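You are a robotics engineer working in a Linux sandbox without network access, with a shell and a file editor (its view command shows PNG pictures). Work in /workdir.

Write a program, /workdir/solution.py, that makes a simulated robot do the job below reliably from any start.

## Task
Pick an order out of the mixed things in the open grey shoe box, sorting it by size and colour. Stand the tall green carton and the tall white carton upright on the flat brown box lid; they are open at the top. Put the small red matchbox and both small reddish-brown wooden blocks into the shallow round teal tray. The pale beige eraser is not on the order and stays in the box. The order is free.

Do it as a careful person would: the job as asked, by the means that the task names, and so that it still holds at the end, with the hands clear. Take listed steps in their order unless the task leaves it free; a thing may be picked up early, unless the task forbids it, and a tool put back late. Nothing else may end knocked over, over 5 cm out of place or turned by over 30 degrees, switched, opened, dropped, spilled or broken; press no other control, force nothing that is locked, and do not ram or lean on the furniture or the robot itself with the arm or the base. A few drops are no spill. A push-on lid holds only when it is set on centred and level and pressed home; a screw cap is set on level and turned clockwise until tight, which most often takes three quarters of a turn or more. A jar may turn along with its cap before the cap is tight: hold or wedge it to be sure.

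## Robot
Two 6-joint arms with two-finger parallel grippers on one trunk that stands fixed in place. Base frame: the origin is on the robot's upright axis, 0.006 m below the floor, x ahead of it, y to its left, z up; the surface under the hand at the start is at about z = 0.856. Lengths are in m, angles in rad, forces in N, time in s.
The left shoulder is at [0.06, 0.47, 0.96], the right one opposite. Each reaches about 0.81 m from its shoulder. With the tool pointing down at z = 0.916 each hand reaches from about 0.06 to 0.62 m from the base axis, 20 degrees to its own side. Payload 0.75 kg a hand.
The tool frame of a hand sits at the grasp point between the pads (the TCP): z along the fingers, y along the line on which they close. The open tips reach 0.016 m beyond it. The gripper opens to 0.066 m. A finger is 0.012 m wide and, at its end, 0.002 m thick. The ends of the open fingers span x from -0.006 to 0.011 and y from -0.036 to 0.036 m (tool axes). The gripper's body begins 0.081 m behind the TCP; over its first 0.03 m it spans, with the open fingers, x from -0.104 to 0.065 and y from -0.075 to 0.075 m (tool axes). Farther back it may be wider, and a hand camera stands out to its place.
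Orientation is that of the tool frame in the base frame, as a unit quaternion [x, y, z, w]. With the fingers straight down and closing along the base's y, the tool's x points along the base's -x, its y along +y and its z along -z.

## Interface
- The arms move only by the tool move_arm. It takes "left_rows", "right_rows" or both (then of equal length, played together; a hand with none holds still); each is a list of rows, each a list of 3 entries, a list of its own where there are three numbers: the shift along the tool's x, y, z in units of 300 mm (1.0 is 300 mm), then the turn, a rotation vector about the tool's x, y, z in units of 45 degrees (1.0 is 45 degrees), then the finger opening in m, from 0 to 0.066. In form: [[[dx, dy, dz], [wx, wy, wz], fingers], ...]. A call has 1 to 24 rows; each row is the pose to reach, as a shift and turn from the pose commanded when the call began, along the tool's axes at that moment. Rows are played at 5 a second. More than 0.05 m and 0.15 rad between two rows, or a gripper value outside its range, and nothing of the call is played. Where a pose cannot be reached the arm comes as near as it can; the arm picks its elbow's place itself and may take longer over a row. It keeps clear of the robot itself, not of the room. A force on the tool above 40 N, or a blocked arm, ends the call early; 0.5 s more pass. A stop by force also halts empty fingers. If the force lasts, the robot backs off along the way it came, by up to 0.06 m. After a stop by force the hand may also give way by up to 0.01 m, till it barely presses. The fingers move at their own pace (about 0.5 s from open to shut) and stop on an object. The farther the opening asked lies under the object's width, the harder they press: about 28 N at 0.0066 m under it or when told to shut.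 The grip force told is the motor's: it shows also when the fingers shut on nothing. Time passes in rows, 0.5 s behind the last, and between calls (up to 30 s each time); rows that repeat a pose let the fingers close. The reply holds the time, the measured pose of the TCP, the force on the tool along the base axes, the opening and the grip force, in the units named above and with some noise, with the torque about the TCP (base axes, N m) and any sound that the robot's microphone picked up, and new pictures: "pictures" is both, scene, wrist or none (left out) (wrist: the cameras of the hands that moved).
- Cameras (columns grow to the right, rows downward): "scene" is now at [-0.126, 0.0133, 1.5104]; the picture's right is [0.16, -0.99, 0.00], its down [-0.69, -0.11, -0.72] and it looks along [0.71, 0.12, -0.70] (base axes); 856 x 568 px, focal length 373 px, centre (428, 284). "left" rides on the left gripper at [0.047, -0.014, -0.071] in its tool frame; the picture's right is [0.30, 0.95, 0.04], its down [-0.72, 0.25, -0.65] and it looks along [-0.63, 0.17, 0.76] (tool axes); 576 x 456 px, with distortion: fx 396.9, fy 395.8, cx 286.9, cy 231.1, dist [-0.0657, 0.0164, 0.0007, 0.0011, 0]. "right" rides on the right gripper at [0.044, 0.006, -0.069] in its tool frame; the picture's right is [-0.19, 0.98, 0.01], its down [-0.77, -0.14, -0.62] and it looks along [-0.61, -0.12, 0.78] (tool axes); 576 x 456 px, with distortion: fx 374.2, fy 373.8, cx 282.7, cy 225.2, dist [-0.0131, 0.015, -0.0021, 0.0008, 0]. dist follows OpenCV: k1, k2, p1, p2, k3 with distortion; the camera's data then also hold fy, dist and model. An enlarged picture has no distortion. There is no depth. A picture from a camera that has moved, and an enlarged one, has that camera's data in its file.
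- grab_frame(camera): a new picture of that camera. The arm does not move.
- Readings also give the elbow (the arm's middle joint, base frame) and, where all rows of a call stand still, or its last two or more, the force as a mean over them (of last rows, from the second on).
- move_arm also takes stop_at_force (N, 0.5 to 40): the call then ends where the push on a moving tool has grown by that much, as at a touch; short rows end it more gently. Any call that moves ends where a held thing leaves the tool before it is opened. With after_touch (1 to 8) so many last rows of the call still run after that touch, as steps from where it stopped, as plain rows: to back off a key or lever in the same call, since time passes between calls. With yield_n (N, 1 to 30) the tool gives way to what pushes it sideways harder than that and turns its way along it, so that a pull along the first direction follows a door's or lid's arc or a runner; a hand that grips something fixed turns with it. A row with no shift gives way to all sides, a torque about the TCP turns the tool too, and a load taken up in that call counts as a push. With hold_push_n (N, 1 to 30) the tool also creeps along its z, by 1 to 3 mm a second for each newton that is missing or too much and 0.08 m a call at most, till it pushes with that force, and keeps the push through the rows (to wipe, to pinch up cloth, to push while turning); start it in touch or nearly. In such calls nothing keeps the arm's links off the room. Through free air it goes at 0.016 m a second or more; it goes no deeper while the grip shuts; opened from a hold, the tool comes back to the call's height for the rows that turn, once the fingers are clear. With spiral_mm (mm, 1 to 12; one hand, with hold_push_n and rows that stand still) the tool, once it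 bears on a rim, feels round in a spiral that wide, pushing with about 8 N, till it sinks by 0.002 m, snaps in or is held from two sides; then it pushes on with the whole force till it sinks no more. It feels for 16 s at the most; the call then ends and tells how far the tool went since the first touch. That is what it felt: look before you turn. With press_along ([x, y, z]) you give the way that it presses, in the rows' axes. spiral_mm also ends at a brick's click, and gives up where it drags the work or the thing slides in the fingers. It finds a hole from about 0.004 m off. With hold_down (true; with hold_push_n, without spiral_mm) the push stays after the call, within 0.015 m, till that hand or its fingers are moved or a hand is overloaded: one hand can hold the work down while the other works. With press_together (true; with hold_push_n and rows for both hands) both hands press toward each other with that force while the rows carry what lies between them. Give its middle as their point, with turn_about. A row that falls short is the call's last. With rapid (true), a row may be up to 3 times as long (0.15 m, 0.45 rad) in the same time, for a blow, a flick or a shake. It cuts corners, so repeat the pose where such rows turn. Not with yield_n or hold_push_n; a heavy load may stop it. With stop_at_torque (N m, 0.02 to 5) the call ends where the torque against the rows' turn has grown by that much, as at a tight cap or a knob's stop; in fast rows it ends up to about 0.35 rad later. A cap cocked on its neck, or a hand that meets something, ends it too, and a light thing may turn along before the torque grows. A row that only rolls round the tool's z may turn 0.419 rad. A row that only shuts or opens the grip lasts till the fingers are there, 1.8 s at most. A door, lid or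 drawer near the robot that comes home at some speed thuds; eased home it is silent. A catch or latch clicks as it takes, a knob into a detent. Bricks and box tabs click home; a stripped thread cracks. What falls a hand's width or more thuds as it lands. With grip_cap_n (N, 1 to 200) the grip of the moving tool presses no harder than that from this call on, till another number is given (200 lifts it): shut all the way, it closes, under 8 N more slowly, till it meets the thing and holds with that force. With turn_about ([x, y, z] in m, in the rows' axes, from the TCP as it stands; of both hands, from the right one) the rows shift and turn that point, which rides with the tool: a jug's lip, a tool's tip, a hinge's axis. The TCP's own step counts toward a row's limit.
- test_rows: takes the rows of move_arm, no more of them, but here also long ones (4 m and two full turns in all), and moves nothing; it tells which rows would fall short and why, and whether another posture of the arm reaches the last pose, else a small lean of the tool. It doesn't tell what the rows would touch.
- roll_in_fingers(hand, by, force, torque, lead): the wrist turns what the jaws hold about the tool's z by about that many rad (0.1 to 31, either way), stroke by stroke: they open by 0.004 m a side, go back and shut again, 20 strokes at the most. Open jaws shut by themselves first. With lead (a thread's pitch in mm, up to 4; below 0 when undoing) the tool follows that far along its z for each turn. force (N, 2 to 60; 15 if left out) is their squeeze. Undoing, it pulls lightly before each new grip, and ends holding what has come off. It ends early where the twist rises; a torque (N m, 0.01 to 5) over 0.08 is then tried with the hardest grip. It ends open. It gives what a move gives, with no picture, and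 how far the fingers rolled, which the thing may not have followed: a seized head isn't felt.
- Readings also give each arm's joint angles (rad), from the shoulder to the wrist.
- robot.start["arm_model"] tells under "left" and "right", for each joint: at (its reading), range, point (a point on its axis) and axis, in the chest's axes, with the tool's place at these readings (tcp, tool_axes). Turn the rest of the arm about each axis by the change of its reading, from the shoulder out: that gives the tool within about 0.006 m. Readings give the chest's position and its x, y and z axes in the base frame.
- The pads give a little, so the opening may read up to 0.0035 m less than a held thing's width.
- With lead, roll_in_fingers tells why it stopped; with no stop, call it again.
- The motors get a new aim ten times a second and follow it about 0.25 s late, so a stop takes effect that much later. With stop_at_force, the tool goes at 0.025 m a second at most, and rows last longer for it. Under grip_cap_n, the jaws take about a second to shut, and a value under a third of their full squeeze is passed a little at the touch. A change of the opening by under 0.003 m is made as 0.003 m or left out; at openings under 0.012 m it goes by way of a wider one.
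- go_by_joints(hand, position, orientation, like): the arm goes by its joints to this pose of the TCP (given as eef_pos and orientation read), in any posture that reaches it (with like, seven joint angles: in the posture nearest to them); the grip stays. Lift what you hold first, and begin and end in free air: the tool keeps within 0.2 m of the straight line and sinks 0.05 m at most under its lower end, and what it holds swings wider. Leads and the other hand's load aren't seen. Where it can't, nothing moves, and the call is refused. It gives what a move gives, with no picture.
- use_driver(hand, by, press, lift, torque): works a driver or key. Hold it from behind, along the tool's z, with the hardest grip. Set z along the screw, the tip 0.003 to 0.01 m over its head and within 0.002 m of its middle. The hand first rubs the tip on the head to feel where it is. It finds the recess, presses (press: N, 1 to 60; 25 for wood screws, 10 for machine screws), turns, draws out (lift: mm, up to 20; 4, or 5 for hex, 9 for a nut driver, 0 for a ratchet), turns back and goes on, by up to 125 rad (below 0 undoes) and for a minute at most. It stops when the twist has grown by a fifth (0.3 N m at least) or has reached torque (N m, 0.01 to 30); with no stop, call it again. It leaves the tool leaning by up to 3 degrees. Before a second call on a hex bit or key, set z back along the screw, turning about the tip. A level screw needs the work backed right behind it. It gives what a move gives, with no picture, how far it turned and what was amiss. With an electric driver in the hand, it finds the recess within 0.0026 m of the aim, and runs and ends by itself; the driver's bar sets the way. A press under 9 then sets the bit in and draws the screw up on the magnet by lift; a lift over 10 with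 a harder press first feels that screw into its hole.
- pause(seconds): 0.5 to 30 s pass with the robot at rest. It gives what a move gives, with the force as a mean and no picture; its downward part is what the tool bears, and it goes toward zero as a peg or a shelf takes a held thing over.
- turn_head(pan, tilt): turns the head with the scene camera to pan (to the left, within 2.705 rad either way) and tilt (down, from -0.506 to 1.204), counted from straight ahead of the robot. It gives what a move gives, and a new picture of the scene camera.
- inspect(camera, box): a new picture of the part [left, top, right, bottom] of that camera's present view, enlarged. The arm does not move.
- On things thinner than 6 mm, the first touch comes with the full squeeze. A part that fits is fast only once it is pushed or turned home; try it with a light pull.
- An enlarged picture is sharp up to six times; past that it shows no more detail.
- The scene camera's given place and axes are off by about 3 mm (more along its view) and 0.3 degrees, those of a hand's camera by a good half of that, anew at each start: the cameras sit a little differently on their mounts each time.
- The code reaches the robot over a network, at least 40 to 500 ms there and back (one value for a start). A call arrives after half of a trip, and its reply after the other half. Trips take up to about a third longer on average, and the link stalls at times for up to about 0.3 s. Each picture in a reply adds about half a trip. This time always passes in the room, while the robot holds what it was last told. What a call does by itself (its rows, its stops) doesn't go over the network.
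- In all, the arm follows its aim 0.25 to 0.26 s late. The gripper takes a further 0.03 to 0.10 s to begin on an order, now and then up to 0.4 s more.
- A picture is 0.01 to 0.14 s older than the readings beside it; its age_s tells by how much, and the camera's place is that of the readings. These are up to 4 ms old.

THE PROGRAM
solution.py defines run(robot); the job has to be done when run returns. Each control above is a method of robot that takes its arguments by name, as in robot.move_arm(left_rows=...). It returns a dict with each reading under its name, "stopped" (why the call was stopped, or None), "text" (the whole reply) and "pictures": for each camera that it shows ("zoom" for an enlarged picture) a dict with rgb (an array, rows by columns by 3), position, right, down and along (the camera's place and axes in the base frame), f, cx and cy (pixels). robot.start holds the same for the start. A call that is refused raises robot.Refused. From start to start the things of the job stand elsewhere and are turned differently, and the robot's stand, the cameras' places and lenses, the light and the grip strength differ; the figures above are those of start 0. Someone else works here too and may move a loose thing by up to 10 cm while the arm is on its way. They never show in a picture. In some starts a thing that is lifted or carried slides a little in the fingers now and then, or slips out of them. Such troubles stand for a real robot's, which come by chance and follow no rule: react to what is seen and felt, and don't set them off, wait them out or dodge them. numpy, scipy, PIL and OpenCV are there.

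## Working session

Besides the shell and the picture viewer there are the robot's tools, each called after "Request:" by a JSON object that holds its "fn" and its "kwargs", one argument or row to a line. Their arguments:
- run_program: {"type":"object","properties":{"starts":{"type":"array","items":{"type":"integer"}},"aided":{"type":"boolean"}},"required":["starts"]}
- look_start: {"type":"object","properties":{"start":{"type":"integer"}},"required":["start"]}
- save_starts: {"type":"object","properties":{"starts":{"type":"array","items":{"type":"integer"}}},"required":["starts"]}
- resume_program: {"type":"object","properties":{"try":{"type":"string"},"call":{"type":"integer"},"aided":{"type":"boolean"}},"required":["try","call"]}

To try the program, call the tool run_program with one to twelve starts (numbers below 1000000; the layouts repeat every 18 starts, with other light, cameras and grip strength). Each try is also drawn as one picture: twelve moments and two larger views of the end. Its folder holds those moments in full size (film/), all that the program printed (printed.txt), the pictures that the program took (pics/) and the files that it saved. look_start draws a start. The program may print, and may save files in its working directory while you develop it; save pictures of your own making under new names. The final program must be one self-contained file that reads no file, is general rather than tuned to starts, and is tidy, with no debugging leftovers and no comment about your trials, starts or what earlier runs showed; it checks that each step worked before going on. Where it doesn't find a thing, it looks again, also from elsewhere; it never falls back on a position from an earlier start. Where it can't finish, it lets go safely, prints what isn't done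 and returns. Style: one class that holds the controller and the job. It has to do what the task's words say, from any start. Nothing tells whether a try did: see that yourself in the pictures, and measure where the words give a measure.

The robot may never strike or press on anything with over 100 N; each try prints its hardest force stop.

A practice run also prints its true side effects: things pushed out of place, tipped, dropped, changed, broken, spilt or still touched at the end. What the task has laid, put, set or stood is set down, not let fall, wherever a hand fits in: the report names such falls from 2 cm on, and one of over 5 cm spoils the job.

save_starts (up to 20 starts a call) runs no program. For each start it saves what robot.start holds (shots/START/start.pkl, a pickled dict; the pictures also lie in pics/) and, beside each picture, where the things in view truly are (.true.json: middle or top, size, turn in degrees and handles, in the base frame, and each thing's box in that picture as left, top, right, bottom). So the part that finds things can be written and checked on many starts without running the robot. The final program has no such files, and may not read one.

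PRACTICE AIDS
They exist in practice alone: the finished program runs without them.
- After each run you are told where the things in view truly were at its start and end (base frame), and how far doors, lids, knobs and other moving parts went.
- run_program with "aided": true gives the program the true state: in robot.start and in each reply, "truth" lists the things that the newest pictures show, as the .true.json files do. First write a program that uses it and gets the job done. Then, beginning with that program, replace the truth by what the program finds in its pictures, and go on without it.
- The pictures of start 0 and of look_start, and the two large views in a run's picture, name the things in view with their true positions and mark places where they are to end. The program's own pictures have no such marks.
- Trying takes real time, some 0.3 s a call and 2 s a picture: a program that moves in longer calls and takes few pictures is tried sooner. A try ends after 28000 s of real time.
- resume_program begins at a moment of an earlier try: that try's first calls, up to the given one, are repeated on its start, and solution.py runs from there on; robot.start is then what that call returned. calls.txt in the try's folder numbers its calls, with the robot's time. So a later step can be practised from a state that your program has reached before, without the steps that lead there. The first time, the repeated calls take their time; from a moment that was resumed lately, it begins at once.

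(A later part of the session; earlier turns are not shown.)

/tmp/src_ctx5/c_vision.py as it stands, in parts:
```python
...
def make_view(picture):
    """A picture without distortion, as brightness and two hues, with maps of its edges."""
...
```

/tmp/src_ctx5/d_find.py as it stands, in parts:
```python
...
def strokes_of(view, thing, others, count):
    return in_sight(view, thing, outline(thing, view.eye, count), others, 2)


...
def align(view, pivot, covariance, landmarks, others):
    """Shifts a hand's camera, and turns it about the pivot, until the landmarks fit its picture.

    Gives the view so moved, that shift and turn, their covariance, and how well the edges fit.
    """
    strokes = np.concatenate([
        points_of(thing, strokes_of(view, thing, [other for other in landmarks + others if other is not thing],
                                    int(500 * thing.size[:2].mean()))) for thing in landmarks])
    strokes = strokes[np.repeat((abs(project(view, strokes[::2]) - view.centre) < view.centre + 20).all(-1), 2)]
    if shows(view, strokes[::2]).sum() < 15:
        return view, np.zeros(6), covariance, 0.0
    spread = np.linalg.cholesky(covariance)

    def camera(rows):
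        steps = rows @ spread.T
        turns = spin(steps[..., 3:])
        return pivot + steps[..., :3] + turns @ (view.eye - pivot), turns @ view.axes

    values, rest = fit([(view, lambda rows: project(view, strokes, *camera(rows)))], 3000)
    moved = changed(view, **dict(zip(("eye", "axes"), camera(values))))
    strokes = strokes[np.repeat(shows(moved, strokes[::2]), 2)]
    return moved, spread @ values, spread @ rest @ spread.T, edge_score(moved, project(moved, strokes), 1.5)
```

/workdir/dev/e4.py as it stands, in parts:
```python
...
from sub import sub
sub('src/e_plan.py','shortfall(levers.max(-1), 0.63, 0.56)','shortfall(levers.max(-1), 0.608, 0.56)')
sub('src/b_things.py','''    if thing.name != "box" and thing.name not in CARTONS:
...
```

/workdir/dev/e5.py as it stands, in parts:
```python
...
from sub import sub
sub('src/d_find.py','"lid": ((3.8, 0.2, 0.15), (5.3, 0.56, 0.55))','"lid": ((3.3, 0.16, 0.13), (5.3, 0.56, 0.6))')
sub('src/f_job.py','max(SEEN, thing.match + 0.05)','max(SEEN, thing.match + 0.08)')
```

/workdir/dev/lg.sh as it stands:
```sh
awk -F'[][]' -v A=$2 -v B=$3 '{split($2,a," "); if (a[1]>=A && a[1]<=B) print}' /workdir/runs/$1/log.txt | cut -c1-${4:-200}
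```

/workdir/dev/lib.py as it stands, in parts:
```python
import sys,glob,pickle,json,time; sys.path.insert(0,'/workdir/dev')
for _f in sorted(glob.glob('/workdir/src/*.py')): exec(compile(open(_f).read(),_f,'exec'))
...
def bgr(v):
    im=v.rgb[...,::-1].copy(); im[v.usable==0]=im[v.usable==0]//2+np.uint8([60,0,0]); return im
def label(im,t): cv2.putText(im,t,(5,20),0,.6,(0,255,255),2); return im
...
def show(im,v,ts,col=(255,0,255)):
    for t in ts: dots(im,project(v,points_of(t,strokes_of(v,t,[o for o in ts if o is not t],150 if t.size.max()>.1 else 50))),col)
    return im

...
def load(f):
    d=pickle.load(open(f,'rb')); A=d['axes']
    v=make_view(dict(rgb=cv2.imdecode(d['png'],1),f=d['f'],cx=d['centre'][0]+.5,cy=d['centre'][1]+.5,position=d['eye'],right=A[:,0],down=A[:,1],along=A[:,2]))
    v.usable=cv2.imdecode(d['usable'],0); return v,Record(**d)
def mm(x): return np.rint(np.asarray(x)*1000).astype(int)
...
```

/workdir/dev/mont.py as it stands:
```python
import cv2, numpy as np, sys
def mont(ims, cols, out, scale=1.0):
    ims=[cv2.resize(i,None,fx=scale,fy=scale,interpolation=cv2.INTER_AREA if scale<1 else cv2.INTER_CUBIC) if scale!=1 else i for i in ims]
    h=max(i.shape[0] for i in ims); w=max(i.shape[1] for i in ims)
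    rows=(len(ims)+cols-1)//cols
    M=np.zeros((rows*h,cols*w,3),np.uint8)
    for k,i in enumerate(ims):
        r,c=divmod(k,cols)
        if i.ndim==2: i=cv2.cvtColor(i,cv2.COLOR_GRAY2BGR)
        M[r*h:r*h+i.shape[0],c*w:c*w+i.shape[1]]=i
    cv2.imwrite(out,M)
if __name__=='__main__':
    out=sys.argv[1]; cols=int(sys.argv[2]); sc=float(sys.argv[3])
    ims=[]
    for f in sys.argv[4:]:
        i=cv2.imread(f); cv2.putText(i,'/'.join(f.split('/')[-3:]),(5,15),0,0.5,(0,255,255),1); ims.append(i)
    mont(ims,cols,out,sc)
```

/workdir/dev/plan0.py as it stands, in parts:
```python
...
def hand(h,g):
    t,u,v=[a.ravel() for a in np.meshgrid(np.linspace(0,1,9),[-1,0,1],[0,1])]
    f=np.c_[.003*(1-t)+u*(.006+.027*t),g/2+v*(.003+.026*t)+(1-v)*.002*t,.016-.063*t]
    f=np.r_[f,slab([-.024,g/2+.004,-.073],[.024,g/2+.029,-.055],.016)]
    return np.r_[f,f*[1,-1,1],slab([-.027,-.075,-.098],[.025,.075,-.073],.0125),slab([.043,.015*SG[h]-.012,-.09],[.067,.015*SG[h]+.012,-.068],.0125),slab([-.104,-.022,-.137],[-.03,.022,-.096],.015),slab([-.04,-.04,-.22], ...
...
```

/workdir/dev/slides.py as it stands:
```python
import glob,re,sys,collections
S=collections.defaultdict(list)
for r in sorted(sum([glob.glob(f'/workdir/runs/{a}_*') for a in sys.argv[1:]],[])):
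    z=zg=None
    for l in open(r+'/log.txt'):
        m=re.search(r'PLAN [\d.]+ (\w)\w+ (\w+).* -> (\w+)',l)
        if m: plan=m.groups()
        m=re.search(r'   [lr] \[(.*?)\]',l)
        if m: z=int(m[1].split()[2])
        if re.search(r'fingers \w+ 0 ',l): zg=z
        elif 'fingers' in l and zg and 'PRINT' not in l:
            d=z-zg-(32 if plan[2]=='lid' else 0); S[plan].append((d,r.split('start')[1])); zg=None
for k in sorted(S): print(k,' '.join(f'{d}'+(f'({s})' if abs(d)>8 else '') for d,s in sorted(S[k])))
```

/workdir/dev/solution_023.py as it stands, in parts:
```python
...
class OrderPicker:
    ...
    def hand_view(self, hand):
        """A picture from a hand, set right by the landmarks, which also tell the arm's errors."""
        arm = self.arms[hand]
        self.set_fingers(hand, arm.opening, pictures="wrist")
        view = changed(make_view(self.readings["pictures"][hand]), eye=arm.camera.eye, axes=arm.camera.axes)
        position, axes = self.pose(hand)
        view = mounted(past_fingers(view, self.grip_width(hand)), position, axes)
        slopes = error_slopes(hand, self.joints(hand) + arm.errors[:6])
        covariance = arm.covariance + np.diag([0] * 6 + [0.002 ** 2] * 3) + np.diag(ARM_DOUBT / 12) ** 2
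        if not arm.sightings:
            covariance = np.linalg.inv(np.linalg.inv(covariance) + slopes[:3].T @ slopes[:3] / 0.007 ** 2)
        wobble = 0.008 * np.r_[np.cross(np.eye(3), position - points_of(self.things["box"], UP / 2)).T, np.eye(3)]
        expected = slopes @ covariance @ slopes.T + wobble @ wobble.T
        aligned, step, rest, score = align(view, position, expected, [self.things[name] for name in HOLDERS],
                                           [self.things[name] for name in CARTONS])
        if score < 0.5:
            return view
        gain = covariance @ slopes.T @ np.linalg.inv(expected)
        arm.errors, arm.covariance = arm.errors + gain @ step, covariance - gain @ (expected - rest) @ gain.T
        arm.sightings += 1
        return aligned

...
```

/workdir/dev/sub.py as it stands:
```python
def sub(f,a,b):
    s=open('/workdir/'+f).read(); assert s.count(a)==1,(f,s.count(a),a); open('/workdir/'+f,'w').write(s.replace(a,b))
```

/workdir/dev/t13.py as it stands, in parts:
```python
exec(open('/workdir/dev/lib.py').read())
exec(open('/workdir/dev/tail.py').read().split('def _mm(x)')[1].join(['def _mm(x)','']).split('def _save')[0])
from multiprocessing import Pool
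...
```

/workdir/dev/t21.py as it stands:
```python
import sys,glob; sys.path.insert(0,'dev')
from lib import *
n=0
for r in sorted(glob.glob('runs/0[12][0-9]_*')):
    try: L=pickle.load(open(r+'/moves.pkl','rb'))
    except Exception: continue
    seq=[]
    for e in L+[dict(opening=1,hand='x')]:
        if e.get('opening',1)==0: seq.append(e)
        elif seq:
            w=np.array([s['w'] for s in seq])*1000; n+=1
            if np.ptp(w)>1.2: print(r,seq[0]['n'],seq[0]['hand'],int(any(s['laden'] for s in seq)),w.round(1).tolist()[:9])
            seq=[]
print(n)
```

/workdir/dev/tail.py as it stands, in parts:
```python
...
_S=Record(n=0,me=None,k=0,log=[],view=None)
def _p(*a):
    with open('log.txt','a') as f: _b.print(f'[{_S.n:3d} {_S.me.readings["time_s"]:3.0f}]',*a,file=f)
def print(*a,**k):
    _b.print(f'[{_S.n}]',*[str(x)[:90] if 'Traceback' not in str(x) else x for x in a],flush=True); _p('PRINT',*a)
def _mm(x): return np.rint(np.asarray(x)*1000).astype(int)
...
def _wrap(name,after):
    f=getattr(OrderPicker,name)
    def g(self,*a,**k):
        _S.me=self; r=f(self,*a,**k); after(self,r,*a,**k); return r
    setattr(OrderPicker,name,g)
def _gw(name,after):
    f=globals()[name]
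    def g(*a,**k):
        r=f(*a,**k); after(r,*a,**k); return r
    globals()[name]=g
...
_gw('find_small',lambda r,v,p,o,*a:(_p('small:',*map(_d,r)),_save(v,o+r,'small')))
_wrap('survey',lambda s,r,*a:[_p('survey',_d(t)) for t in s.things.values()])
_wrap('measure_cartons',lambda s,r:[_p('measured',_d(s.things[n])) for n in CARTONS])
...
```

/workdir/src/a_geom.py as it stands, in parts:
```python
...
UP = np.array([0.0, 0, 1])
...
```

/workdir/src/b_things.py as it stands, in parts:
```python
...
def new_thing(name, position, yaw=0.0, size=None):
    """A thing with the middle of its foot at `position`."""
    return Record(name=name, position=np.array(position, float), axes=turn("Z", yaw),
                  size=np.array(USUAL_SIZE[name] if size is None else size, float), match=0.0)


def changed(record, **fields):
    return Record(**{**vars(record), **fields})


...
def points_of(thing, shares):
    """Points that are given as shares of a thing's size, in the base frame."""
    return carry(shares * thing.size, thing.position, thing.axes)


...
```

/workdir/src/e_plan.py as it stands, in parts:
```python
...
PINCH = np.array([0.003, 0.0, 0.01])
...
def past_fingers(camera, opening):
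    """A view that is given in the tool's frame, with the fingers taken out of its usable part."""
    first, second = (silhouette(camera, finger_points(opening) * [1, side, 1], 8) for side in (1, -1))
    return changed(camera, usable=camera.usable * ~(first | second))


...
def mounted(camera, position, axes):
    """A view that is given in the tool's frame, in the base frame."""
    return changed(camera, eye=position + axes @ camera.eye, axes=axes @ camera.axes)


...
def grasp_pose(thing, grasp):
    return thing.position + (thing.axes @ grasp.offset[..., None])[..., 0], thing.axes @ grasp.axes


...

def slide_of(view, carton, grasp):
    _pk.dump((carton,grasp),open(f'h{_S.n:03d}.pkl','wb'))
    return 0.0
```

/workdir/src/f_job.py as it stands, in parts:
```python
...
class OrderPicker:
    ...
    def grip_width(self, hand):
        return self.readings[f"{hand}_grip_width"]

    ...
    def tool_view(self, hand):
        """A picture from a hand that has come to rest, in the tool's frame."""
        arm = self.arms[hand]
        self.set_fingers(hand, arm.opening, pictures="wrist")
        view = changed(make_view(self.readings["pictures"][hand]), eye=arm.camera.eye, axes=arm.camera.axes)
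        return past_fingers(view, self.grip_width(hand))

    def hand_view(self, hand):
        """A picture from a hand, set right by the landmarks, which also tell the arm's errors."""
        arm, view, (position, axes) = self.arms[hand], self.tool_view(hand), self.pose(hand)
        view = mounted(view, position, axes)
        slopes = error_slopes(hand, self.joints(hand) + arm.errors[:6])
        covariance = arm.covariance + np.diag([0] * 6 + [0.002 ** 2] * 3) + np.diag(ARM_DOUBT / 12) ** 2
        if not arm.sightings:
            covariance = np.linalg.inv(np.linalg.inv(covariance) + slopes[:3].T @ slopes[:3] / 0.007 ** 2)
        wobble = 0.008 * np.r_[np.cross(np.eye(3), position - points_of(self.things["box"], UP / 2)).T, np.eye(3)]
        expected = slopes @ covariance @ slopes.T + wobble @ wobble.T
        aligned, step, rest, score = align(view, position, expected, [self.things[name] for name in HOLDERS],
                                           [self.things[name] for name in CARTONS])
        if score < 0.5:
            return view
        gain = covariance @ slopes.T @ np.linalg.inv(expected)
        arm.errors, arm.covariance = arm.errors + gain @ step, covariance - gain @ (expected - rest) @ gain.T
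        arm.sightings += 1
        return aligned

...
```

Request:
{"fn": "run_program", "kwargs": {
  "starts": [2030,2015,2033,2006,1012,82],
  "aided": true
}}

```text
start 2030: the program ran to its end; ended at 274 s after 121 calls; force stops 0; side effects: none; picture: runs/025_start2030/film.png
truly, at the start (base frame, m): pasta box middle [0.36, -0.016, 0.945], turned 167.0 degrees; box lid middle [0.384, 0.204, 0.863], turned -95.0 degrees; fragrant rice box middle [0.372, -0.099, 0.933], turned -2.0 degrees; matchbox middle [0.301, -0.163, 0.856], turned 72.0 degrees; teal lid top [0.327, -0.551, 0.849], turned 13.0 degrees; cedar block middle [0.436, -0.176, 0.859], turned -5.0 degrees; cedar block middle [0.374, -0.18, 0.859], turned -117.0 degrees; suede eraser middle [0.396, -0.262, 0.859], turned -94.0 degrees; shoe box middle [0.361, -0.138, 0.905], turned -95.0 degrees; lace end middle [0.639, -0.239, 0.901]; shoe tongue middle [0.665, -0.222, 0.938], turned to -1.1 degrees (shut 0.0, open 60.0); left table drawer middle [0.433, 0.034, 0.744], slid to 0.0 (shut 0.0, open 0.32); tub lid middle [0.327, -0.551, 0.855], turned 13.0 degrees; drinking glass middle [0.62, -0.427, 0.9], turned -95.0 degrees; serving spoon middle [0.531, -0.515, 0.911], turned -92.0 degrees; left sneaker's shoelace middle [0.62, -0.075, 0.873]
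truly, at the end (base frame, m): pasta box middle [0.392, 0.258, 0.976], turned 167.0 degrees; box lid middle [0.384, 0.204, 0.863], turned -95.0 degrees; fragrant rice box middle [0.389, 0.143, 0.964], turned -3.0 degrees; matchbox middle [0.301, -0.162, 0.856], turned 72.0 degrees; teal lid top [0.327, -0.551, 0.849], turned 13.0 degrees; cedar block middle [0.437, -0.175, 0.86], turned -5.0 degrees; cedar block middle [0.375, -0.179, 0.86], turned -117.0 degrees; serving spoon middle [0.531, -0.515, 0.911], turned -92.0 degrees; tub lid middle [0.327, -0.551, 0.855], turned 13.0 degrees; steel bowl middle [0.613, -0.548, 0.971], turned -94.0 degrees; plastic tumbler middle [0.615, -0.548, 0.927], turned -94.0 degrees; table spoon middle [0.548, -0.498, 0.868], turned -95.0 degrees; suede eraser middle [0.397, -0.261, 0.859], turned -95.0 degrees; mesh scourer middle [0.532, -0.641, 0.89]; fork middle [0.56, -0.492, 0.867], turned 86.0 degrees; drinking glass middle [0.62, -0.427, 0.9], turned -95.0 degrees
truly, parts that move: shoe tongue turns from 0 (shut) to 60 (open) degrees: -1.1 at the start, -1.1 to 0.1 on the way, 0.1 at the end; left table drawer slides from 0 (shut) to 320 (open) mm: 0 at the start, 0 to 0 on the way, 0 at the end; right eyelet flap turns from 0 (shut) to 95 (open) degrees: -0.4 at the start, -0.4 to -0.4 on the way, -0.4 at the end; shoe tongue turns from 0 (shut) to 60 (open) degrees: -1.1 at the start, -1.1 to -1.1 on the way, -1.1 at the end; shoe tongue turns from 0 (shut) to 60 (open) degrees: -0.3 at the start, -0.3 to -0.3 on the way, -0.3 at the end; shoe tongue turns from 0 (shut) to 60 (open) degrees: -1.1 at the start, -1.1 to -1.1 on the way, -1.1 at the end; shoe tongue turns from 0 (shut) to 60 (open) degrees: 0.1 at the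 start, 0.1 to 0.1 on the way, 0.1 at the end; shoe tongue turns from 0 (shut) to 60 (open) degrees: 0 at the start, 0 to 0 on the way, 0 at the end

start 2015: the program ran to its end; ended at 185 s after 88 calls; force stops 0; side effects: none; picture: runs/025_start2015/film.png
truly, at the start (base frame, m): pasta box middle [0.347, -0.057, 0.956], turned -20.0 degrees; box lid middle [0.349, 0.164, 0.872], turned -92.0 degrees; fragrant rice box middle [0.349, -0.139, 0.95], turned 178.0 degrees; teal lid top [0.327, -0.471, 0.858], turned -112.0 degrees; cedar block middle [0.409, -0.224, 0.869], turned 70.0 degrees; cedar block middle [0.346, -0.211, 0.869], turned -150.0 degrees; suede eraser middle [0.383, -0.293, 0.868], turned -92.0 degrees; shoe box middle [0.342, -0.171, 0.915], turned -92.0 degrees; tub lid middle [0.327, -0.471, 0.865], turned -112.0 degrees; lace end middle [0.624, -0.259, 0.911]; shoe tongue middle [0.65, -0.241, 0.948], turned to -1.1 degrees (shut 0.0, open 60.0); drinking glass middle [0.614, -0.448, 0.91], turned -92.0 degrees; left table drawer middle [0.407, 0.005, 0.754], slid to 0.0 (shut 0.0, open 0.32); serving spoon middle [0.529, -0.54, 0.921], turned -90.0 degrees; wooden stirring paddle middle [0.616, -0.497, 0.92], turned -92.0 degrees; lace end middle [0.684, -0.325, 0.911]
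truly, at the end (base frame, m): pasta box middle [0.35, 0.218, 0.987], turned -20.0 degrees; box lid middle [0.35, 0.164, 0.872], turned -92.0 degrees; fragrant rice box middle [0.347, 0.081, 0.981], turned -152.0 degrees; teal lid top [0.327, -0.471, 0.858], turned -112.0 degrees; cedar block middle [0.409, -0.224, 0.869], turned 70.0 degrees; cedar block middle [0.346, -0.211, 0.869], turned -150.0 degrees; tub lid middle [0.327, -0.471, 0.865], turned -112.0 degrees; serving spoon middle [0.529, -0.54, 0.921], turned -90.0 degrees; steel bowl middle [0.611, -0.569, 0.981], turned -92.0 degrees; suede eraser middle [0.383, -0.293, 0.868], turned -92.0 degrees; drinking glass middle [0.614, -0.448, 0.91], turned -92.0 degrees; wooden stirring paddle middle [0.616, -0.497, 0.92], turned -92.0 degrees; mesh scourer middle [0.534, -0.666, 0.9]; shoe box middle [0.342, -0.171, 0.915], turned -92.0 degrees; plastic salad plate middle [0.679, -0.613, 0.97], turned -92.0 degrees
truly, parts that move: shoe tongue turns from 0 (shut) to 60 (open) degrees: -1.1 at the start, -1.1 to 0.1 on the way, -0.3 at the end; left table drawer slides from 0 (shut) to 320 (open) mm: 0 at the start, 0 to 0 on the way, 0 at the end; shoe tongue turns from 0 (shut) to 60 (open) degrees: -1.1 at the start, -1.1 to -1.1 on the way, -1.1 at the end; shoe tongue turns from 0 (shut) to 60 (open) degrees: -1.1 at the start, -1.1 to -1.1 on the way, -1.1 at the end; right table drawer slides from 0 (shut) to 320 (open) mm: 0 at the start, 0 to 0 on the way, 0 at the end; right eyelet flap turns from 0 (shut) to 95 (open) degrees: -0.4 at the start, -0.4 to -0.4 on the way, -0.4 at the end; left eyelet flap turns from 0 (shut) to 95 (open) degrees: -0.5 at the start, -0.5 to -0.5 on the way, -0.5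 at the end; shoe tongue turns from 0 (shut) to 60 (open) degrees: -0.3 at the start, -0.3 to -0.3 on the way, -0.3 at the end

start 2033: the program ran to its end; ended at 286 s after 124 calls; force stops 0; side effects: none; picture: runs/025_start2033/film.png
truly, at the start (base frame, m): pasta box middle [0.352, -0.052, 0.953], turned 2.0 degrees; box lid middle [0.349, 0.164, 0.872], turned -92.0 degrees; fragrant rice box middle [0.349, -0.139, 0.943], turned 178.0 degrees; teal lid top [0.327, -0.471, 0.858], turned -112.0 degrees; cedar block middle [0.409, -0.224, 0.868], turned 70.0 degrees; cedar block middle [0.346, -0.211, 0.868], turned -150.0 degrees; suede eraser middle [0.383, -0.293, 0.868], turned -92.0 degrees; shoe box middle [0.342, -0.171, 0.915], turned -92.0 degrees; tub lid middle [0.327, -0.471, 0.865], turned -112.0 degrees; drinking glass middle [0.614, -0.448, 0.91], turned -92.0 degrees; lace end middle [0.624, -0.259, 0.911]; shoe tongue middle [0.65, -0.241, 0.948], turned to -1.1 degrees (shut 0.0, open 60.0); serving spoon middle [0.529, -0.54, 0.921], turned -90.0 degrees; wooden stirring paddle middle [0.616, -0.497, 0.92], turned -92.0 degrees; steel bowl middle [0.611, -0.569, 0.981], turned -92.0 degrees; lace end middle [0.682, -0.368, 0.911]
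truly, at the end (base frame, m): pasta box middle [0.346, 0.218, 0.984], turned -13.0 degrees; box lid middle [0.349, 0.164, 0.872], turned -92.0 degrees; fragrant rice box middle [0.348, 0.079, 0.974], turned -152.0 degrees; teal lid top [0.327, -0.471, 0.858], turned -112.0 degrees; cedar block middle [0.41, -0.224, 0.868], turned 70.0 degrees; cedar block middle [0.346, -0.211, 0.868], turned -150.0 degrees; tub lid middle [0.327, -0.471, 0.865], turned -112.0 degrees; serving spoon middle [0.529, -0.54, 0.921], turned -90.0 degrees; steel bowl middle [0.611, -0.569, 0.981], turned -92.0 degrees; suede eraser middle [0.383, -0.293, 0.868], turned -92.0 degrees; table spoon middle [0.544, -0.522, 0.878], turned -93.0 degrees; fork middle [0.556, -0.515, 0.876], turned 89.0 degrees; drinking glass middle [0.614, -0.448, 0.91], turned -92.0 degrees; wooden stirring paddle middle [0.616, -0.497, 0.92], turned -92.0 degrees; mesh scourer middle [0.534, -0.666, 0.9]; shoe box middle [0.343, -0.171, 0.915], turned -92.0 degrees
truly, parts that move: shoe tongue turns from 0 (shut) to 60 (open) degrees: -1.1 at the start, -1.1 to 0.1 on the way, -0.3 at the end; shoe tongue turns from 0 (shut) to 60 (open) degrees: -1.1 at the start, -1.1 to -1.1 on the way, -1.1 at the end; shoe tongue turns from 0 (shut) to 60 (open) degrees: -1.1 at the start, -1.1 to -1.1 on the way, -1.1 at the end; left table drawer slides from 0 (shut) to 320 (open) mm: 0 at the start, 0 to 0 on the way, 0 at the end; right eyelet flap turns from 0 (shut) to 95 (open) degrees: -0.4 at the start, -0.4 to -0.4 on the way, -0.4 at the end; shoe tongue turns from 0 (shut) to 60 (open) degrees: -0.3 at the start, -0.3 to -0.3 on the way, -0.3 at the end; left eyelet flap turns from 0 (shut) to 95 (open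) degrees: -0.5 at the start, -0.5 to -0.5 on the way, -0.5 at the end

start 2006: the program ran to its end; ended at 279 s after 129 calls; force stops 0; side effects: none; picture: runs/025_start2006/film.png
truly, at the start (base frame, m): pasta box middle [0.42, 0.125, 0.952], turned -13.0 degrees; box lid middle [0.442, 0.354, 0.864], turned -94.0 degrees; fragrant rice box middle [0.414, 0.048, 0.929], turned 160.0 degrees; matchbox middle [0.355, -0.018, 0.857], turned 78.0 degrees; teal lid top [0.397, -0.364, 0.85], turned -175.0 degrees; cedar block middle [0.412, -0.036, 0.86], turned -158.0 degrees; cedar block middle [0.484, -0.017, 0.86], turned 123.0 degrees; shoe box middle [0.41, 0.01, 0.906], turned -96.0 degrees; suede eraser middle [0.443, -0.114, 0.86], turned -96.0 degrees; tub lid middle [0.397, -0.364, 0.857], turned -175.0 degrees; lace end middle [0.686, -0.095, 0.903]
truly, at the end (base frame, m): pasta box middle [0.449, 0.408, 0.983], turned 19.0 degrees; box lid middle [0.443, 0.354, 0.864], turned -94.0 degrees; fragrant rice box middle [0.442, 0.268, 0.959], turned 175.0 degrees; teal lid top [0.397, -0.364, 0.85], turned -175.0 degrees; cedar block middle [0.412, -0.036, 0.86], turned -158.0 degrees; cedar block middle [0.485, -0.018, 0.86], turned 123.0 degrees; tub lid middle [0.397, -0.364, 0.857], turned -175.0 degrees; serving spoon middle [0.573, -0.369, 0.913], turned -94.0 degrees; mesh scourer middle [0.571, -0.495, 0.891]; steel bowl middle [0.654, -0.403, 0.972], turned -96.0 degrees; plastic salad plate middle [0.718, -0.452, 0.962], turned -96.0 degrees; right table drawer middle [0.427, -0.417, 0.746], slid to 0.0 (shut 0.0, open 0.32)
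truly, parts that move: right table drawer slides from 0 (shut) to 320 (open) mm: 0 at the start, 0 to 0 on the way, 0 at the end; shoe tongue turns from 0 (shut) to 60 (open) degrees: -1.1 at the start, -1.1 to 0.1 on the way, -0.3 at the end; left table drawer slides from 0 (shut) to 320 (open) mm: 0 at the start, 0 to 0 on the way, 0 at the end; right eyelet flap turns from 0 (shut) to 95 (open) degrees: -0.4 at the start, -0.4 to -0.4 on the way, -0.4 at the end; left eyelet flap turns from 0 (shut) to 95 (open) degrees: -0.6 at the start, -0.6 to -0.6 on the way, -0.6 at the end; shoe tongue turns from 0 (shut) to 60 (open) degrees: 0.1 at the start, 0.1 to 0.1 on the way, 0.1 at the end; shoe tongue turns from 0 (shut) to 60 (open) degrees: 0 at the start, 0 to 0 on the way, 0 at the end
[38] Setback: the green carton has slid down in the fingers
[62] Setback: the left arm stopped: stopped in row 6 (left hand): the held thing left the tool; the comm

start 1012: the program ran to its end; ended at 288 s after 119 calls; force stops 0; side effects: none; picture: runs/025_start1012/film.png
truly, at the start (base frame, m): pasta box middle [0.386, 0.029, 0.943], turned -166.0 degrees; box lid middle [0.377, 0.257, 0.86], turned -89.0 degrees; fragrant rice box middle [0.391, -0.041, 0.933], turned 15.0 degrees; matchbox middle [0.33, -0.124, 0.853], turned 146.0 degrees; teal lid top [0.362, -0.378, 0.846], turned 166.0 degrees; cedar block middle [0.448, -0.128, 0.855], turned 41.0 degrees; cedar block middle [0.394, -0.117, 0.855], turned -94.0 degrees; shoe box middle [0.389, -0.078, 0.902], turned -89.0 degrees; suede eraser middle [0.436, -0.197, 0.856], turned -89.0 degrees; tub lid middle [0.362, -0.378, 0.852], turned 166.0 degrees; left table drawer middle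 [0.444, 0.102, 0.742], slid to 0.0 (shut 0.0, open 0.32); lace end middle [0.675, -0.15, 0.898]; shoe tongue middle [0.7, -0.13, 0.935], turned to -1.1 degrees (shut 0.0, open 60.0); left sneaker's shoelace middle [0.644, 0.017, 0.87]
truly, at the end (base frame, m): pasta box middle [0.378, 0.311, 0.974], turned -166.0 degrees; box lid middle [0.377, 0.257, 0.86], turned -89.0 degrees; fragrant rice box middle [0.378, 0.201, 0.964], turned 15.0 degrees; teal lid top [0.362, -0.378, 0.846], turned 166.0 degrees; cedar block middle [0.449, -0.128, 0.855], turned 41.0 degrees; cedar block middle [0.396, -0.117, 0.855], turned -94.0 degrees; tub lid middle [0.362, -0.378, 0.852], turned 166.0 degrees; serving spoon middle [0.595, -0.435, 0.908], turned -87.0 degrees; steel bowl middle [0.679, -0.46, 0.968], turned -89.0 degrees; mesh scourer middle [0.608, -0.561, 0.887]; plastic tumbler middle [0.681, -0.46, 0.924], turned -89.0 degrees; suede eraser middle [0.437, -0.196, 0.856], turned -89.0 degrees
truly, parts that move: left table drawer slides from 0 (shut) to 320 (open) mm: 0 at the start, 0 to 0 on the way, 0 at the end; shoe tongue turns from 0 (shut) to 60 (open) degrees: -1.1 at the start, -1.1 to 0.1 on the way, 0.1 at the end; right eyelet flap turns from 0 (shut) to 95 (open) degrees: -0.4 at the start, -0.4 to -0.4 on the way, -0.4 at the end; shoe tongue turns from 0 (shut) to 60 (open) degrees: -1.1 at the start, -1.1 to -1.1 on the way, -1.1 at the end; shoe tongue turns from 0 (shut) to 60 (open) degrees: -1.1 at the start, -1.1 to -1.1 on the way, -1.1 at the end; shoe tongue turns from 0 (shut) to 60 (open) degrees: -0.3 at the start, -0.3 to -0.3 on the way, -0.3 at the end; shoe tongue turns from 0 (shut) to 60 (open) degrees: 0.1 at the start, 0.1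 to 0.1 on the way, 0.1 at the end; shoe tongue turns from 0 (shut) to 60 (open) degrees: 0 at the start, 0 to 0 on the way, 0 at the end

start 82: the program ran to its end; ended at 327 s after 145 calls; force stops 0; side effects: none; picture: runs/025_start82/film.png
truly, at the start (base frame, m): pasta box middle [0.4, 0.042, 0.953], turned 179.0 degrees; box lid middle [0.37, 0.259, 0.869], turned -87.0 degrees; fragrant rice box middle [0.4, -0.041, 0.945], turned 172.0 degrees; matchbox middle [0.402, -0.114, 0.862], turned -114.0 degrees; teal lid top [0.412, -0.372, 0.855], turned -104.0 degrees; cedar block middle [0.468, -0.116, 0.865], turned -12.0 degrees; cedar block middle [0.339, -0.127, 0.865], turned 85.0 degrees; shoe box middle [0.395, -0.075, 0.911], turned -87.0 degrees; suede eraser middle [0.447, -0.192, 0.865], turned -87.0 degrees; tub lid middle [0.412, -0.372, 0.862], turned -104.0 degrees
truly, at the end (base frame, m): pasta box middle [0.37, 0.316, 0.984], turned 178.0 degrees; box lid middle [0.37, 0.259, 0.869], turned -87.0 degrees; fragrant rice box middle [0.375, 0.204, 0.976], turned -174.0 degrees; matchbox middle [0.404, -0.115, 0.862], turned -114.0 degrees; teal lid top [0.412, -0.372, 0.855], turned -104.0 degrees; cedar block middle [0.471, -0.117, 0.865], turned -12.0 degrees; tub lid middle [0.412, -0.372, 0.862], turned -104.0 degrees; serving spoon middle [0.615, -0.424, 0.918], turned -85.0 degrees; steel bowl middle [0.7, -0.445, 0.977], turned -87.0 degrees; mesh scourer middle [0.633, -0.549, 0.896]; table spoon middle [0.629, -0.405, 0.874], turned -87.0 degrees; suede eraser middle [0.449, -0.192, 0.865], turned -87.0 degrees; plastic tumbler middle [0.702, -0.445, 0.934], turned -87.0 degrees
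truly, parts that move: upper cupboard door turns from 0 (shut) to 105 (open) degrees: 0 at the start, 0 to 0 on the way, 0 at the end; shoe tongue turns from 0 (shut) to 60 (open) degrees: -1.1 at the start, -1.1 to 0.1 on the way, 0.1 at the end; right eyelet flap turns from 0 (shut) to 95 (open) degrees: -0.4 at the start, -0.4 to -0.4 on the way, -0.4 at the end; left table drawer slides from 0 (shut) to 320 (open) mm: 0 at the start, 0 to 0 on the way, 0 at the end; shoe tongue turns from 0 (shut) to 60 (open) degrees: -1.1 at the start, -1.1 to -1.1 on the way, -1.1 at the end; shoe tongue turns from 0 (shut) to 60 (open) degrees: -0.2 at the start, -0.2 to -0.2 on the way, -0.2 at the end; shoe tongue turns from 0 (shut) to 60 (open) degrees: -1.1 at the start, -1.1 to -1.1 on the way, -1.1 at the end; shoe tongue turns from 0 (shut) to 60 (open) degrees: 0.1 at the start, 0.1 to 0.1 on the way, 0.1 at the end
[107] Setback: the white carton has slid down in the fingers
```

```bash
cd /workdir && python dev/t21.py | grep 025_; python dev/slides.py 025; bash dev/lg.sh 025_start2006 26 38 150 | grep -v align; bash dev/lg.sh 025_start2006 53 63 150 | grep -v align; echo; bash dev/lg.sh 025_start82 88 108 150 | grep -v align; cat > dev/t23.py <<'E'
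import sys; sys.path.insert(0,'dev')
from lib import *
ims=[]
for r in sys.argv[1:]:
    for h in sorted(glob.glob(f'runs/{r}/h*.pkl')):
        carton,grasp=pickle.load(open(h,'rb')); n=h[-7:-4]
        v,d=load(f'runs/{r}/d{n}_{grasp.hand}.pkl')
        v=mounted(v,*grasp_pose(carton,grasp))
        ims.append(cv2.resize(label(show(bgr(v),v,[carton]),f'{r[-4:]} {n} w{d.widths[grasp.hand]*1000:.0f}/{grasp.width*1000:.0f}'),None,fx=.6,fy=.6,interpolation=cv2.INTER_AREA))
while len(ims)%5: ims.append(ims[0]*0)
cv2.imwrite('/tmp/m.jpg',np.vstack([np.hstack(ims[i:i+5]) for i in range(0,len(ims),5)]))
E
python dev/t23.py 025_start2006 025_start82 025_start2015
```

```text
runs/025_start2006 28 left 1 [58.7, 53.6, 53.6, 53.6, 53.6, 53.6, 53.6, 53.6, 53.4]
runs/025_start2006 54 left 1 [58.7, 58.7, 58.7, 0.0, 0.0]
runs/025_start82 97 left 1 [49.7, 44.7, 44.7, 44.7, 44.7, 44.7, 44.7, 44.7, 44.7]
('l', 'green', 'lid') -3 -3 -3 -3 1 3 3 6
('l', 'white', 'lid') -3 0 2 5 10(2006)
('r', 'green', 'box') -1
('r', 'white', 'box') -2 -2 -1
('r', 'white', 'lid') -3 -1
[ 26  55]   l [ 416  124 1033] lag [0 0 1] F [ 0 -1  6] M -0.2 w 66
[ 27  56]   l [ 415  125 1016] lag [ 0  1 -1] F [ 1 -2  7] M -0.18 w 66
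[ 28  58]   fingers left 0 0.0587 19.7
[ 29  61]   l [ 414  125 1051] lag [-1  1  4] F [ -2   2 -15] M 0.35 w 54
[ 31  63]   l [ 414  124 1056] lag [-1  0  1] F [ -9  10 -11] M 0.14 w 54
[ 32  65]   l [ 415  124 1054] lag [-1  0 -2] F [-10  10 -11] M 0.17 w 54
[ 33  66]   l [ 416  124 1051] lag [0 0 1] F [ 4 -5  8] M -0.22 w 54
[ 34  67]   l [ 417  124 1051] lag [2 0 5] F [ 4 -7 12] M -0.31 w 54
[ 35  69]   l [ 419  124 1051] lag [ 3  0 10] F [ 1 -2 11] M -0.46 w 54
[ 37  72]   fingers left 0.066 0.066 0.0
[ 38  75]   l [ 419  124 1141] lag [1 1 0] F [-11  14 -10] M 0.14 w 66
[ 38  75] PRINT Setback: the green carton has slid down in the fingers
[ 53 115]   l [ 410  128 1014] lag [0 0 0] F [-1 -1  6] M -0.18 w 66
[ 54 117]   fingers left 0 0.0587 19.4
[ 55 119]   l [ 410  129 1043] lag [0 1 0] F [  3  -2 -17] M 0.17 w 59
[ 57 123] TEXT ['stopped in row 6 (left hand): the held thing left the tool; the commanded pose is now the measured one'] [[1.01, -0.03, 1.7, -0.84, 0
[ 58 124] anchor left [  2  -4 -21] 
[ 59 124] anchor right [ 2  0 -5] 
[ 61 127]   fingers left 0.015 0.015 0.1
[ 62 130]   l [ 411  130 1213] lag [1 0 1] F [ -7  12 -11] M 0.12 w 15
[ 62 130] PRINT Setback: the left arm stopped: stopped in row 6 (left hand): the held thing left the tool; the commanded pose is now the measured one

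[ 90 210] again white carton[369  34 856] y7 s[121  51 180] m0.79 shift [-1  1  0]
[ 91 212]   l [ 361   32 1076] lag [0 0 3] F [-2  4  1] M 0.14 w 66
[ 92 214]   l [ 361   34 1059] lag [0 1 0] F [ 0 -2  6] M -0.33 w 66
[ 93 216]   l [ 362   33 1042] lag [ 1  0 -2] F [ 0 -3  6] M -0.35 w 66
[ 94 218]   l [ 361   33 1029] lag [0 0 0] F [ 1 -4  6] M -0.31 w 66
[ 95 219]   l [ 362   33 1013] lag [ 1  0 -1] F [ 0 -2  6] M -0.29 w 66
[ 96 221]   l [361  34 999] lag [0 1 0] F [ 1 -2  7] M -0.28 w 66
[ 97 223]   fingers left 0 0.0497 22.4
[ 98 226]   l [ 360   36 1034] lag [0 1 5] F [  7 -17  -3] M -0.35 w 45
[100 228]   l [ 361   33 1037] lag [ 0  0 -1] F [-3  9 -8] M 0.03 w 45
[101 230]   l [ 361   33 1039] lag [0 0 0] F [ -7  16 -15] M 0.32 w 45
[102 232]   l [ 360   33 1034] lag [-1  0  0] F [  4 -14   2] M -0.37 w 45
[103 233]   l [ 359   33 1034] lag [-2  0  5] F [  6 -20   8] M -0.64 w 45
[104 235]   l [ 360   33 1033] lag [-1  0  9] F [  1 -13  13] M -0.76 w 45
[106 238]   fingers left 0.066 0.0656 0.1
[107 241]   l [ 360   32 1120] lag [-1 -1 -2] F [ 2 -3 -6] M -0.13 w 66
[107 241] PRINT Setback: the white carton has slid down in the fingers
```

View /tmp/m.jpg

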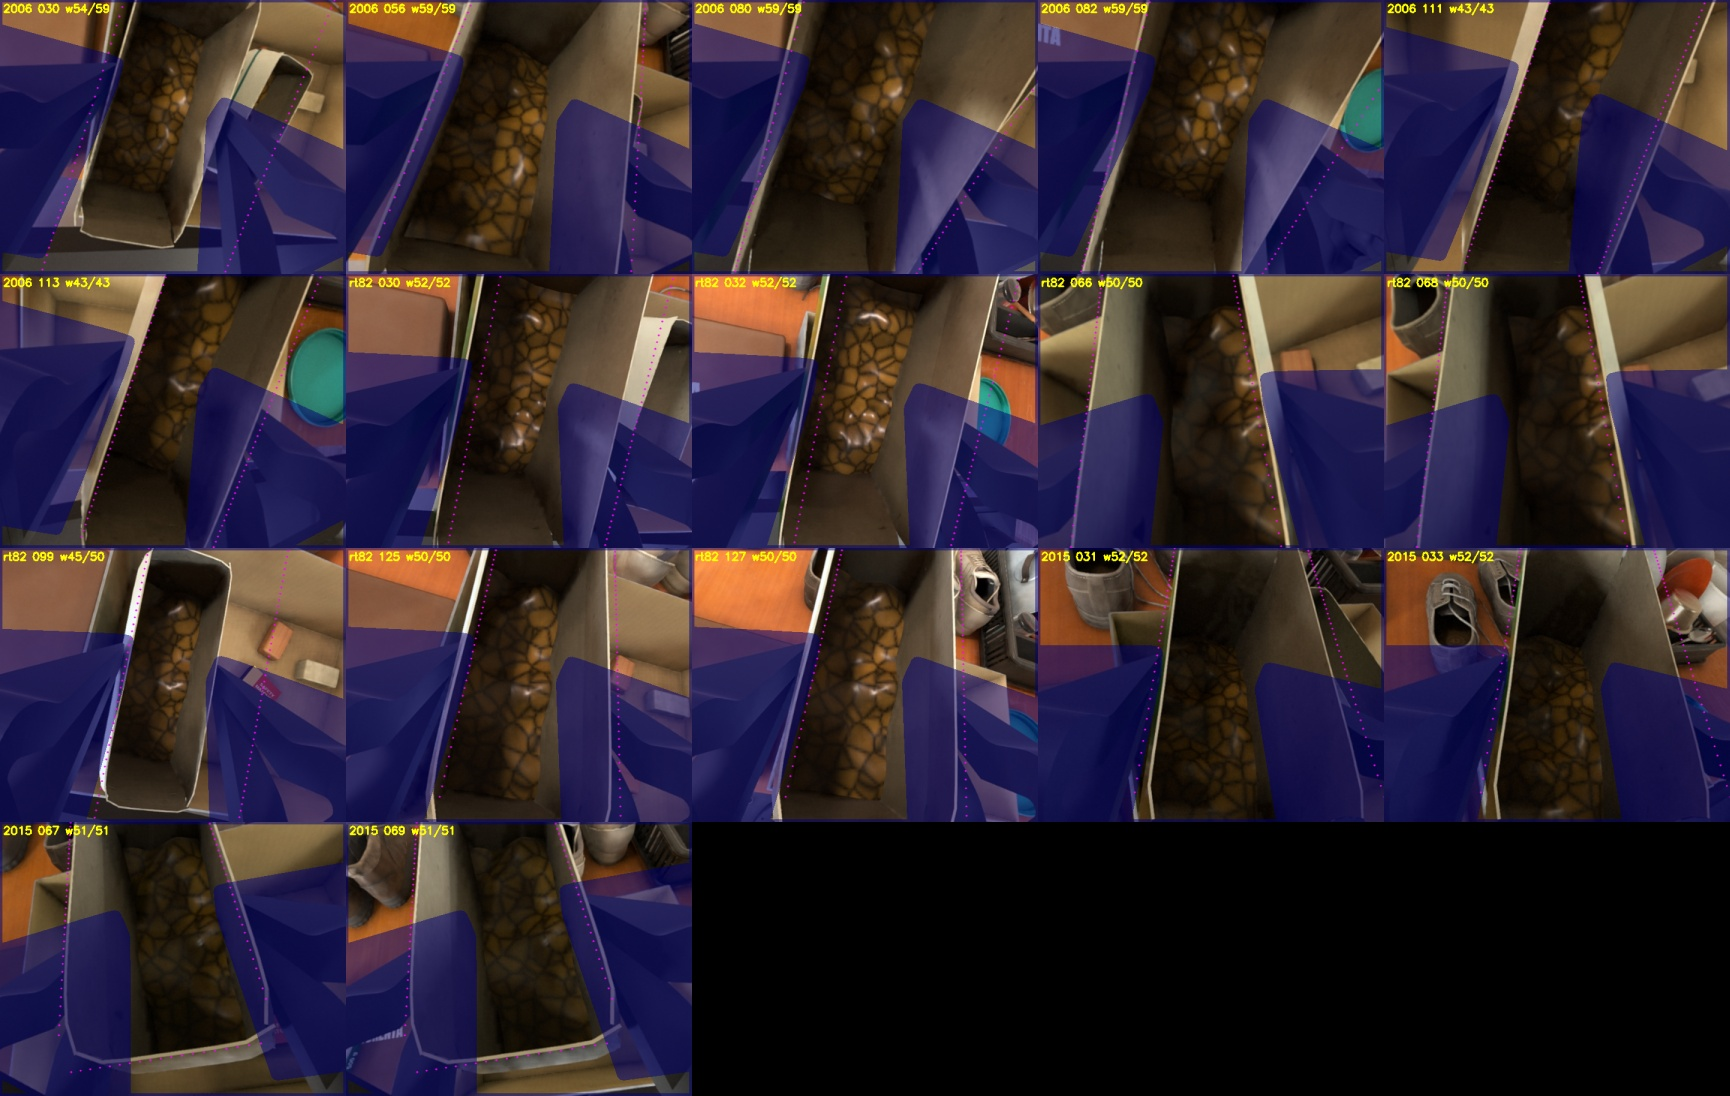

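```bash
cd /workdir && cat > /tmp/e2.py <<'E'
import sys; sys.path.insert(0,'/workdir/dev')
from sub import sub
sub('src/e_plan.py','''
def slide_of(view, carton, grasp):
    _pk.dump((carton,grasp),open(f'h{_S.n:03d}.pkl','wb'))
    return 0.0

''','')
sub('src/d_find.py','''        points_of(thing, strokes_of(view, thing, [other for other in landmarks + others if other is not thing],
                                    int(500 * thing.size[:2].mean()))) for thing in landmarks])
''','''        points_of(thing, strokes_of(view, thing, [other for other in landmarks + others if other is not thing], 125))
        for thing in landmarks])
''')
s=open('/workdir/src/d_find.py').read().rstrip('\n')
open('/workdir/src/d_find.py','w').write(s+'''


def slide_of(view, carton, grasp):
    """How far a held carton hangs lower than it was grasped, by its mouth in a view in the tool's frame."""
    hanging = new_thing(carton.name, -0.012 * UP, size=carton.size)
    doubt = np.diag([0.005, 0.002, 0.014, 0.03, 0.06, 0.03])
    step = align(mounted(view, grasp.offset, grasp.axes), grasp.offset, doubt ** 2, [hanging], [])[1]
    return step[2] - hanging.position[2]


''')
F='src/f_job.py'
sub(F,'''        view = changed(make_view(self.readings["pictures"][hand]), eye=arm.camera.eye, axes=arm.camera.axes)
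        return past_fingers(view, self.grip_width(hand))
''','''        return changed(make_view(self.readings["pictures"][hand]), eye=arm.camera.eye, axes=arm.camera.axes)
''')
sub(F,'''        view = mounted(view, position, axes)
''','''        view = mounted(past_fingers(view, self.grip_width(hand)), position, axes)
''')
sub('dev/tail.py',"_wrap('survey',","_gw('slide_of',lambda r,v,t,g:(_p('  SLIDE',_mm(r)),_pk.dump((t,g),open(f'h{_S.n:03d}.pkl','wb'))))\n_wrap('survey',")
E
python /tmp/e2.py; cat > dev/t24.py <<'E'
import sys; sys.path.insert(0,'dev')
from lib import *
import lib
_a=align; last=[]
def al(*a): r=_a(*a); last[:]=r; return r
lib.align=al
ims=[]
for h in sorted(glob.glob(f'runs/{sys.argv[1]}*/h*.pkl')):
    carton,grasp=pickle.load(open(h,'rb')); n=h[-7:-4]
    v,d=load(h[:-8]+f'd{n}_{grasp.hand}.pkl'); v.usable[4:-4,4:-4]=1
    t=time.time(); s=slide_of(v,carton,grasp)
    print(h[9:-4],grasp.hand[0],carton.name[:5],'depth',mm(carton.size[2]-(grasp.offset+grasp.axes@PINCH)[2]),'slide',mm(s),mm(last[1]),f'score {last[3]:.2f} sd {np.sqrt(last[2][2,2])*1000:.1f} {time.time()-t:.2f}s')
E
python dev/t24.py 025
```

```text
start1012/h030 l green depth 31 slide 3 [  0   0  -9   1 -12   1] score 0.88 sd 0.6 0.08s
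start1012/h032 l green depth 31 slide 3 [  0   0  -9   1 -13   1] score 0.88 sd 0.6 0.07s
start1012/h066 r white depth 52 slide -1 [  0   1 -13 -14  20  -1] score 0.93 sd 0.2 0.07s
start1012/h068 r white depth 52 slide -1 [  0   1 -13 -10  20   0] score 0.92 sd 0.2 0.07s
start1012/h099 l white depth 52 slide 6 [  0   1  -6 -10  27  -2] score 0.93 sd 0.4 0.08s
start1012/h101 l white depth 52 slide 21 [-1  0  9 -3 15 -3] score 0.81 sd 0.4 0.08s
start2006/h030 l green depth 44 slide 35 [  7   0  23  -4  25 -24] score 0.83 sd 0.5 0.07s
start2006/h056 l green depth 44 slide 4 [ 0  1 -8 -7 16  7] score 0.90 sd 0.5 0.06s
start2006/h080 l green depth 52 slide 2 [  0   0 -10   4  15   0] score 0.95 sd 0.4 0.07s
start2006/h082 l green depth 52 slide 5 [  0  -1  -7   8  13 -11] score 0.91 sd 0.4 0.06s
start2006/h111 l white depth 52 slide -3 [  0   0 -15   3 -19  10] score 0.94 sd 0.4 0.09s
start2006/h113 l white depth 52 slide 3 [  0   0  -9   3 -23  14] score 0.90 sd 0.4 0.09s
start2015/h031 l green depth 44 slide 6 [ 0  1 -6 -8 12 -7] score 0.87 sd 0.6 0.10s
start2015/h033 l green depth 44 slide 6 [  0   1  -6 -12  14  -6] score 0.88 sd 0.6 0.11s
start2015/h067 r white depth 44 slide 20 [ 1 -1  8 -1 27 13] score 0.62 sd 0.4 0.08s
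start2015/h069 r white depth 44 slide 41 [  2   2  29   9 132  -7] score 0.60 sd 0.4 0.08s
start2030/h031 l green depth 44 slide 4 [  2   2  -8  -7 -11   4] score 0.78 sd 0.3 0.07s
start2030/h033 l green depth 44 slide 5 [ 3  2 -7 -4 -2  0] score 0.81 sd 0.3 0.08s
start2030/h067 r white depth 52 slide 8 [ 0  0 -4  0 18 16] score 0.93 sd 0.4 0.08s
start2030/h069 r white depth 52 slide 7 [ 0  0 -5 -3 18 15] score 0.95 sd 0.4 0.07s
start2030/h100 l white depth 52 slide 37 [-3 -5 25 12 34 -8] score 0.64 sd 0.4 0.07s
start2030/h102 l white depth 52 slide 9 [  0   2  -3 -12 -14  13] score 0.67 sd 0.4 0.07s
start2033/h040 r green depth 44 slide -10 [  0   1 -22  -9   7   6] score 0.92 sd 0.4 0.09s
start2033/h042 r green depth 44 slide 45 [  -1    3   33    3 -112  -32] score 0.51 sd 0.6 0.09s
start2033/h072 l green depth 44 slide 48 [   0   -1   36   -4 -113  -12] score 0.51 sd 0.5 0.08s
start2033/h074 l green depth 44 slide 49 [  0   0  37  -4 -98 -26] score 0.51 sd 0.5 0.08s
start2033/h104 r white depth 52 slide 45 [ 0  1 33  0  1  5] score 0.52 sd 0.6 0.10s
start2033/h106 r white depth 52 slide -3 [  0   0 -15  -5 -15   5] score 0.84 sd 0.4 0.11s
start82/h030 l green depth 44 slide 3 [  0  -3  -9  23 -35  -1] score 0.84 sd 0.5 0.08s
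start82/h032 l green depth 44 slide 3 [  0  -3  -9  23 -19   0] score 0.91 sd 0.5 0.07s
start82/h066 r white depth 44 slide 0 [  0   1 -12  -8 -31   7] score 0.87 sd 0.4 0.08s
start82/h068 r white depth 44 slide 19 [  0   3   7 -12 -25   9] score 0.76 sd 0.4 0.08s
start82/h099 l white depth 44 slide 36 [  0  -1  24  -1 -53   3] score 0.93 sd 0.5 0.07s
start82/h125 l white depth 44 slide 1 [  0  -2 -11  14 -28   4] score 0.88 sd 0.3 0.10s
start82/h127 l white depth 44 slide 1 [  0  -2 -11  14 -31   6] score 0.87 sd 0.3 0.10s
```

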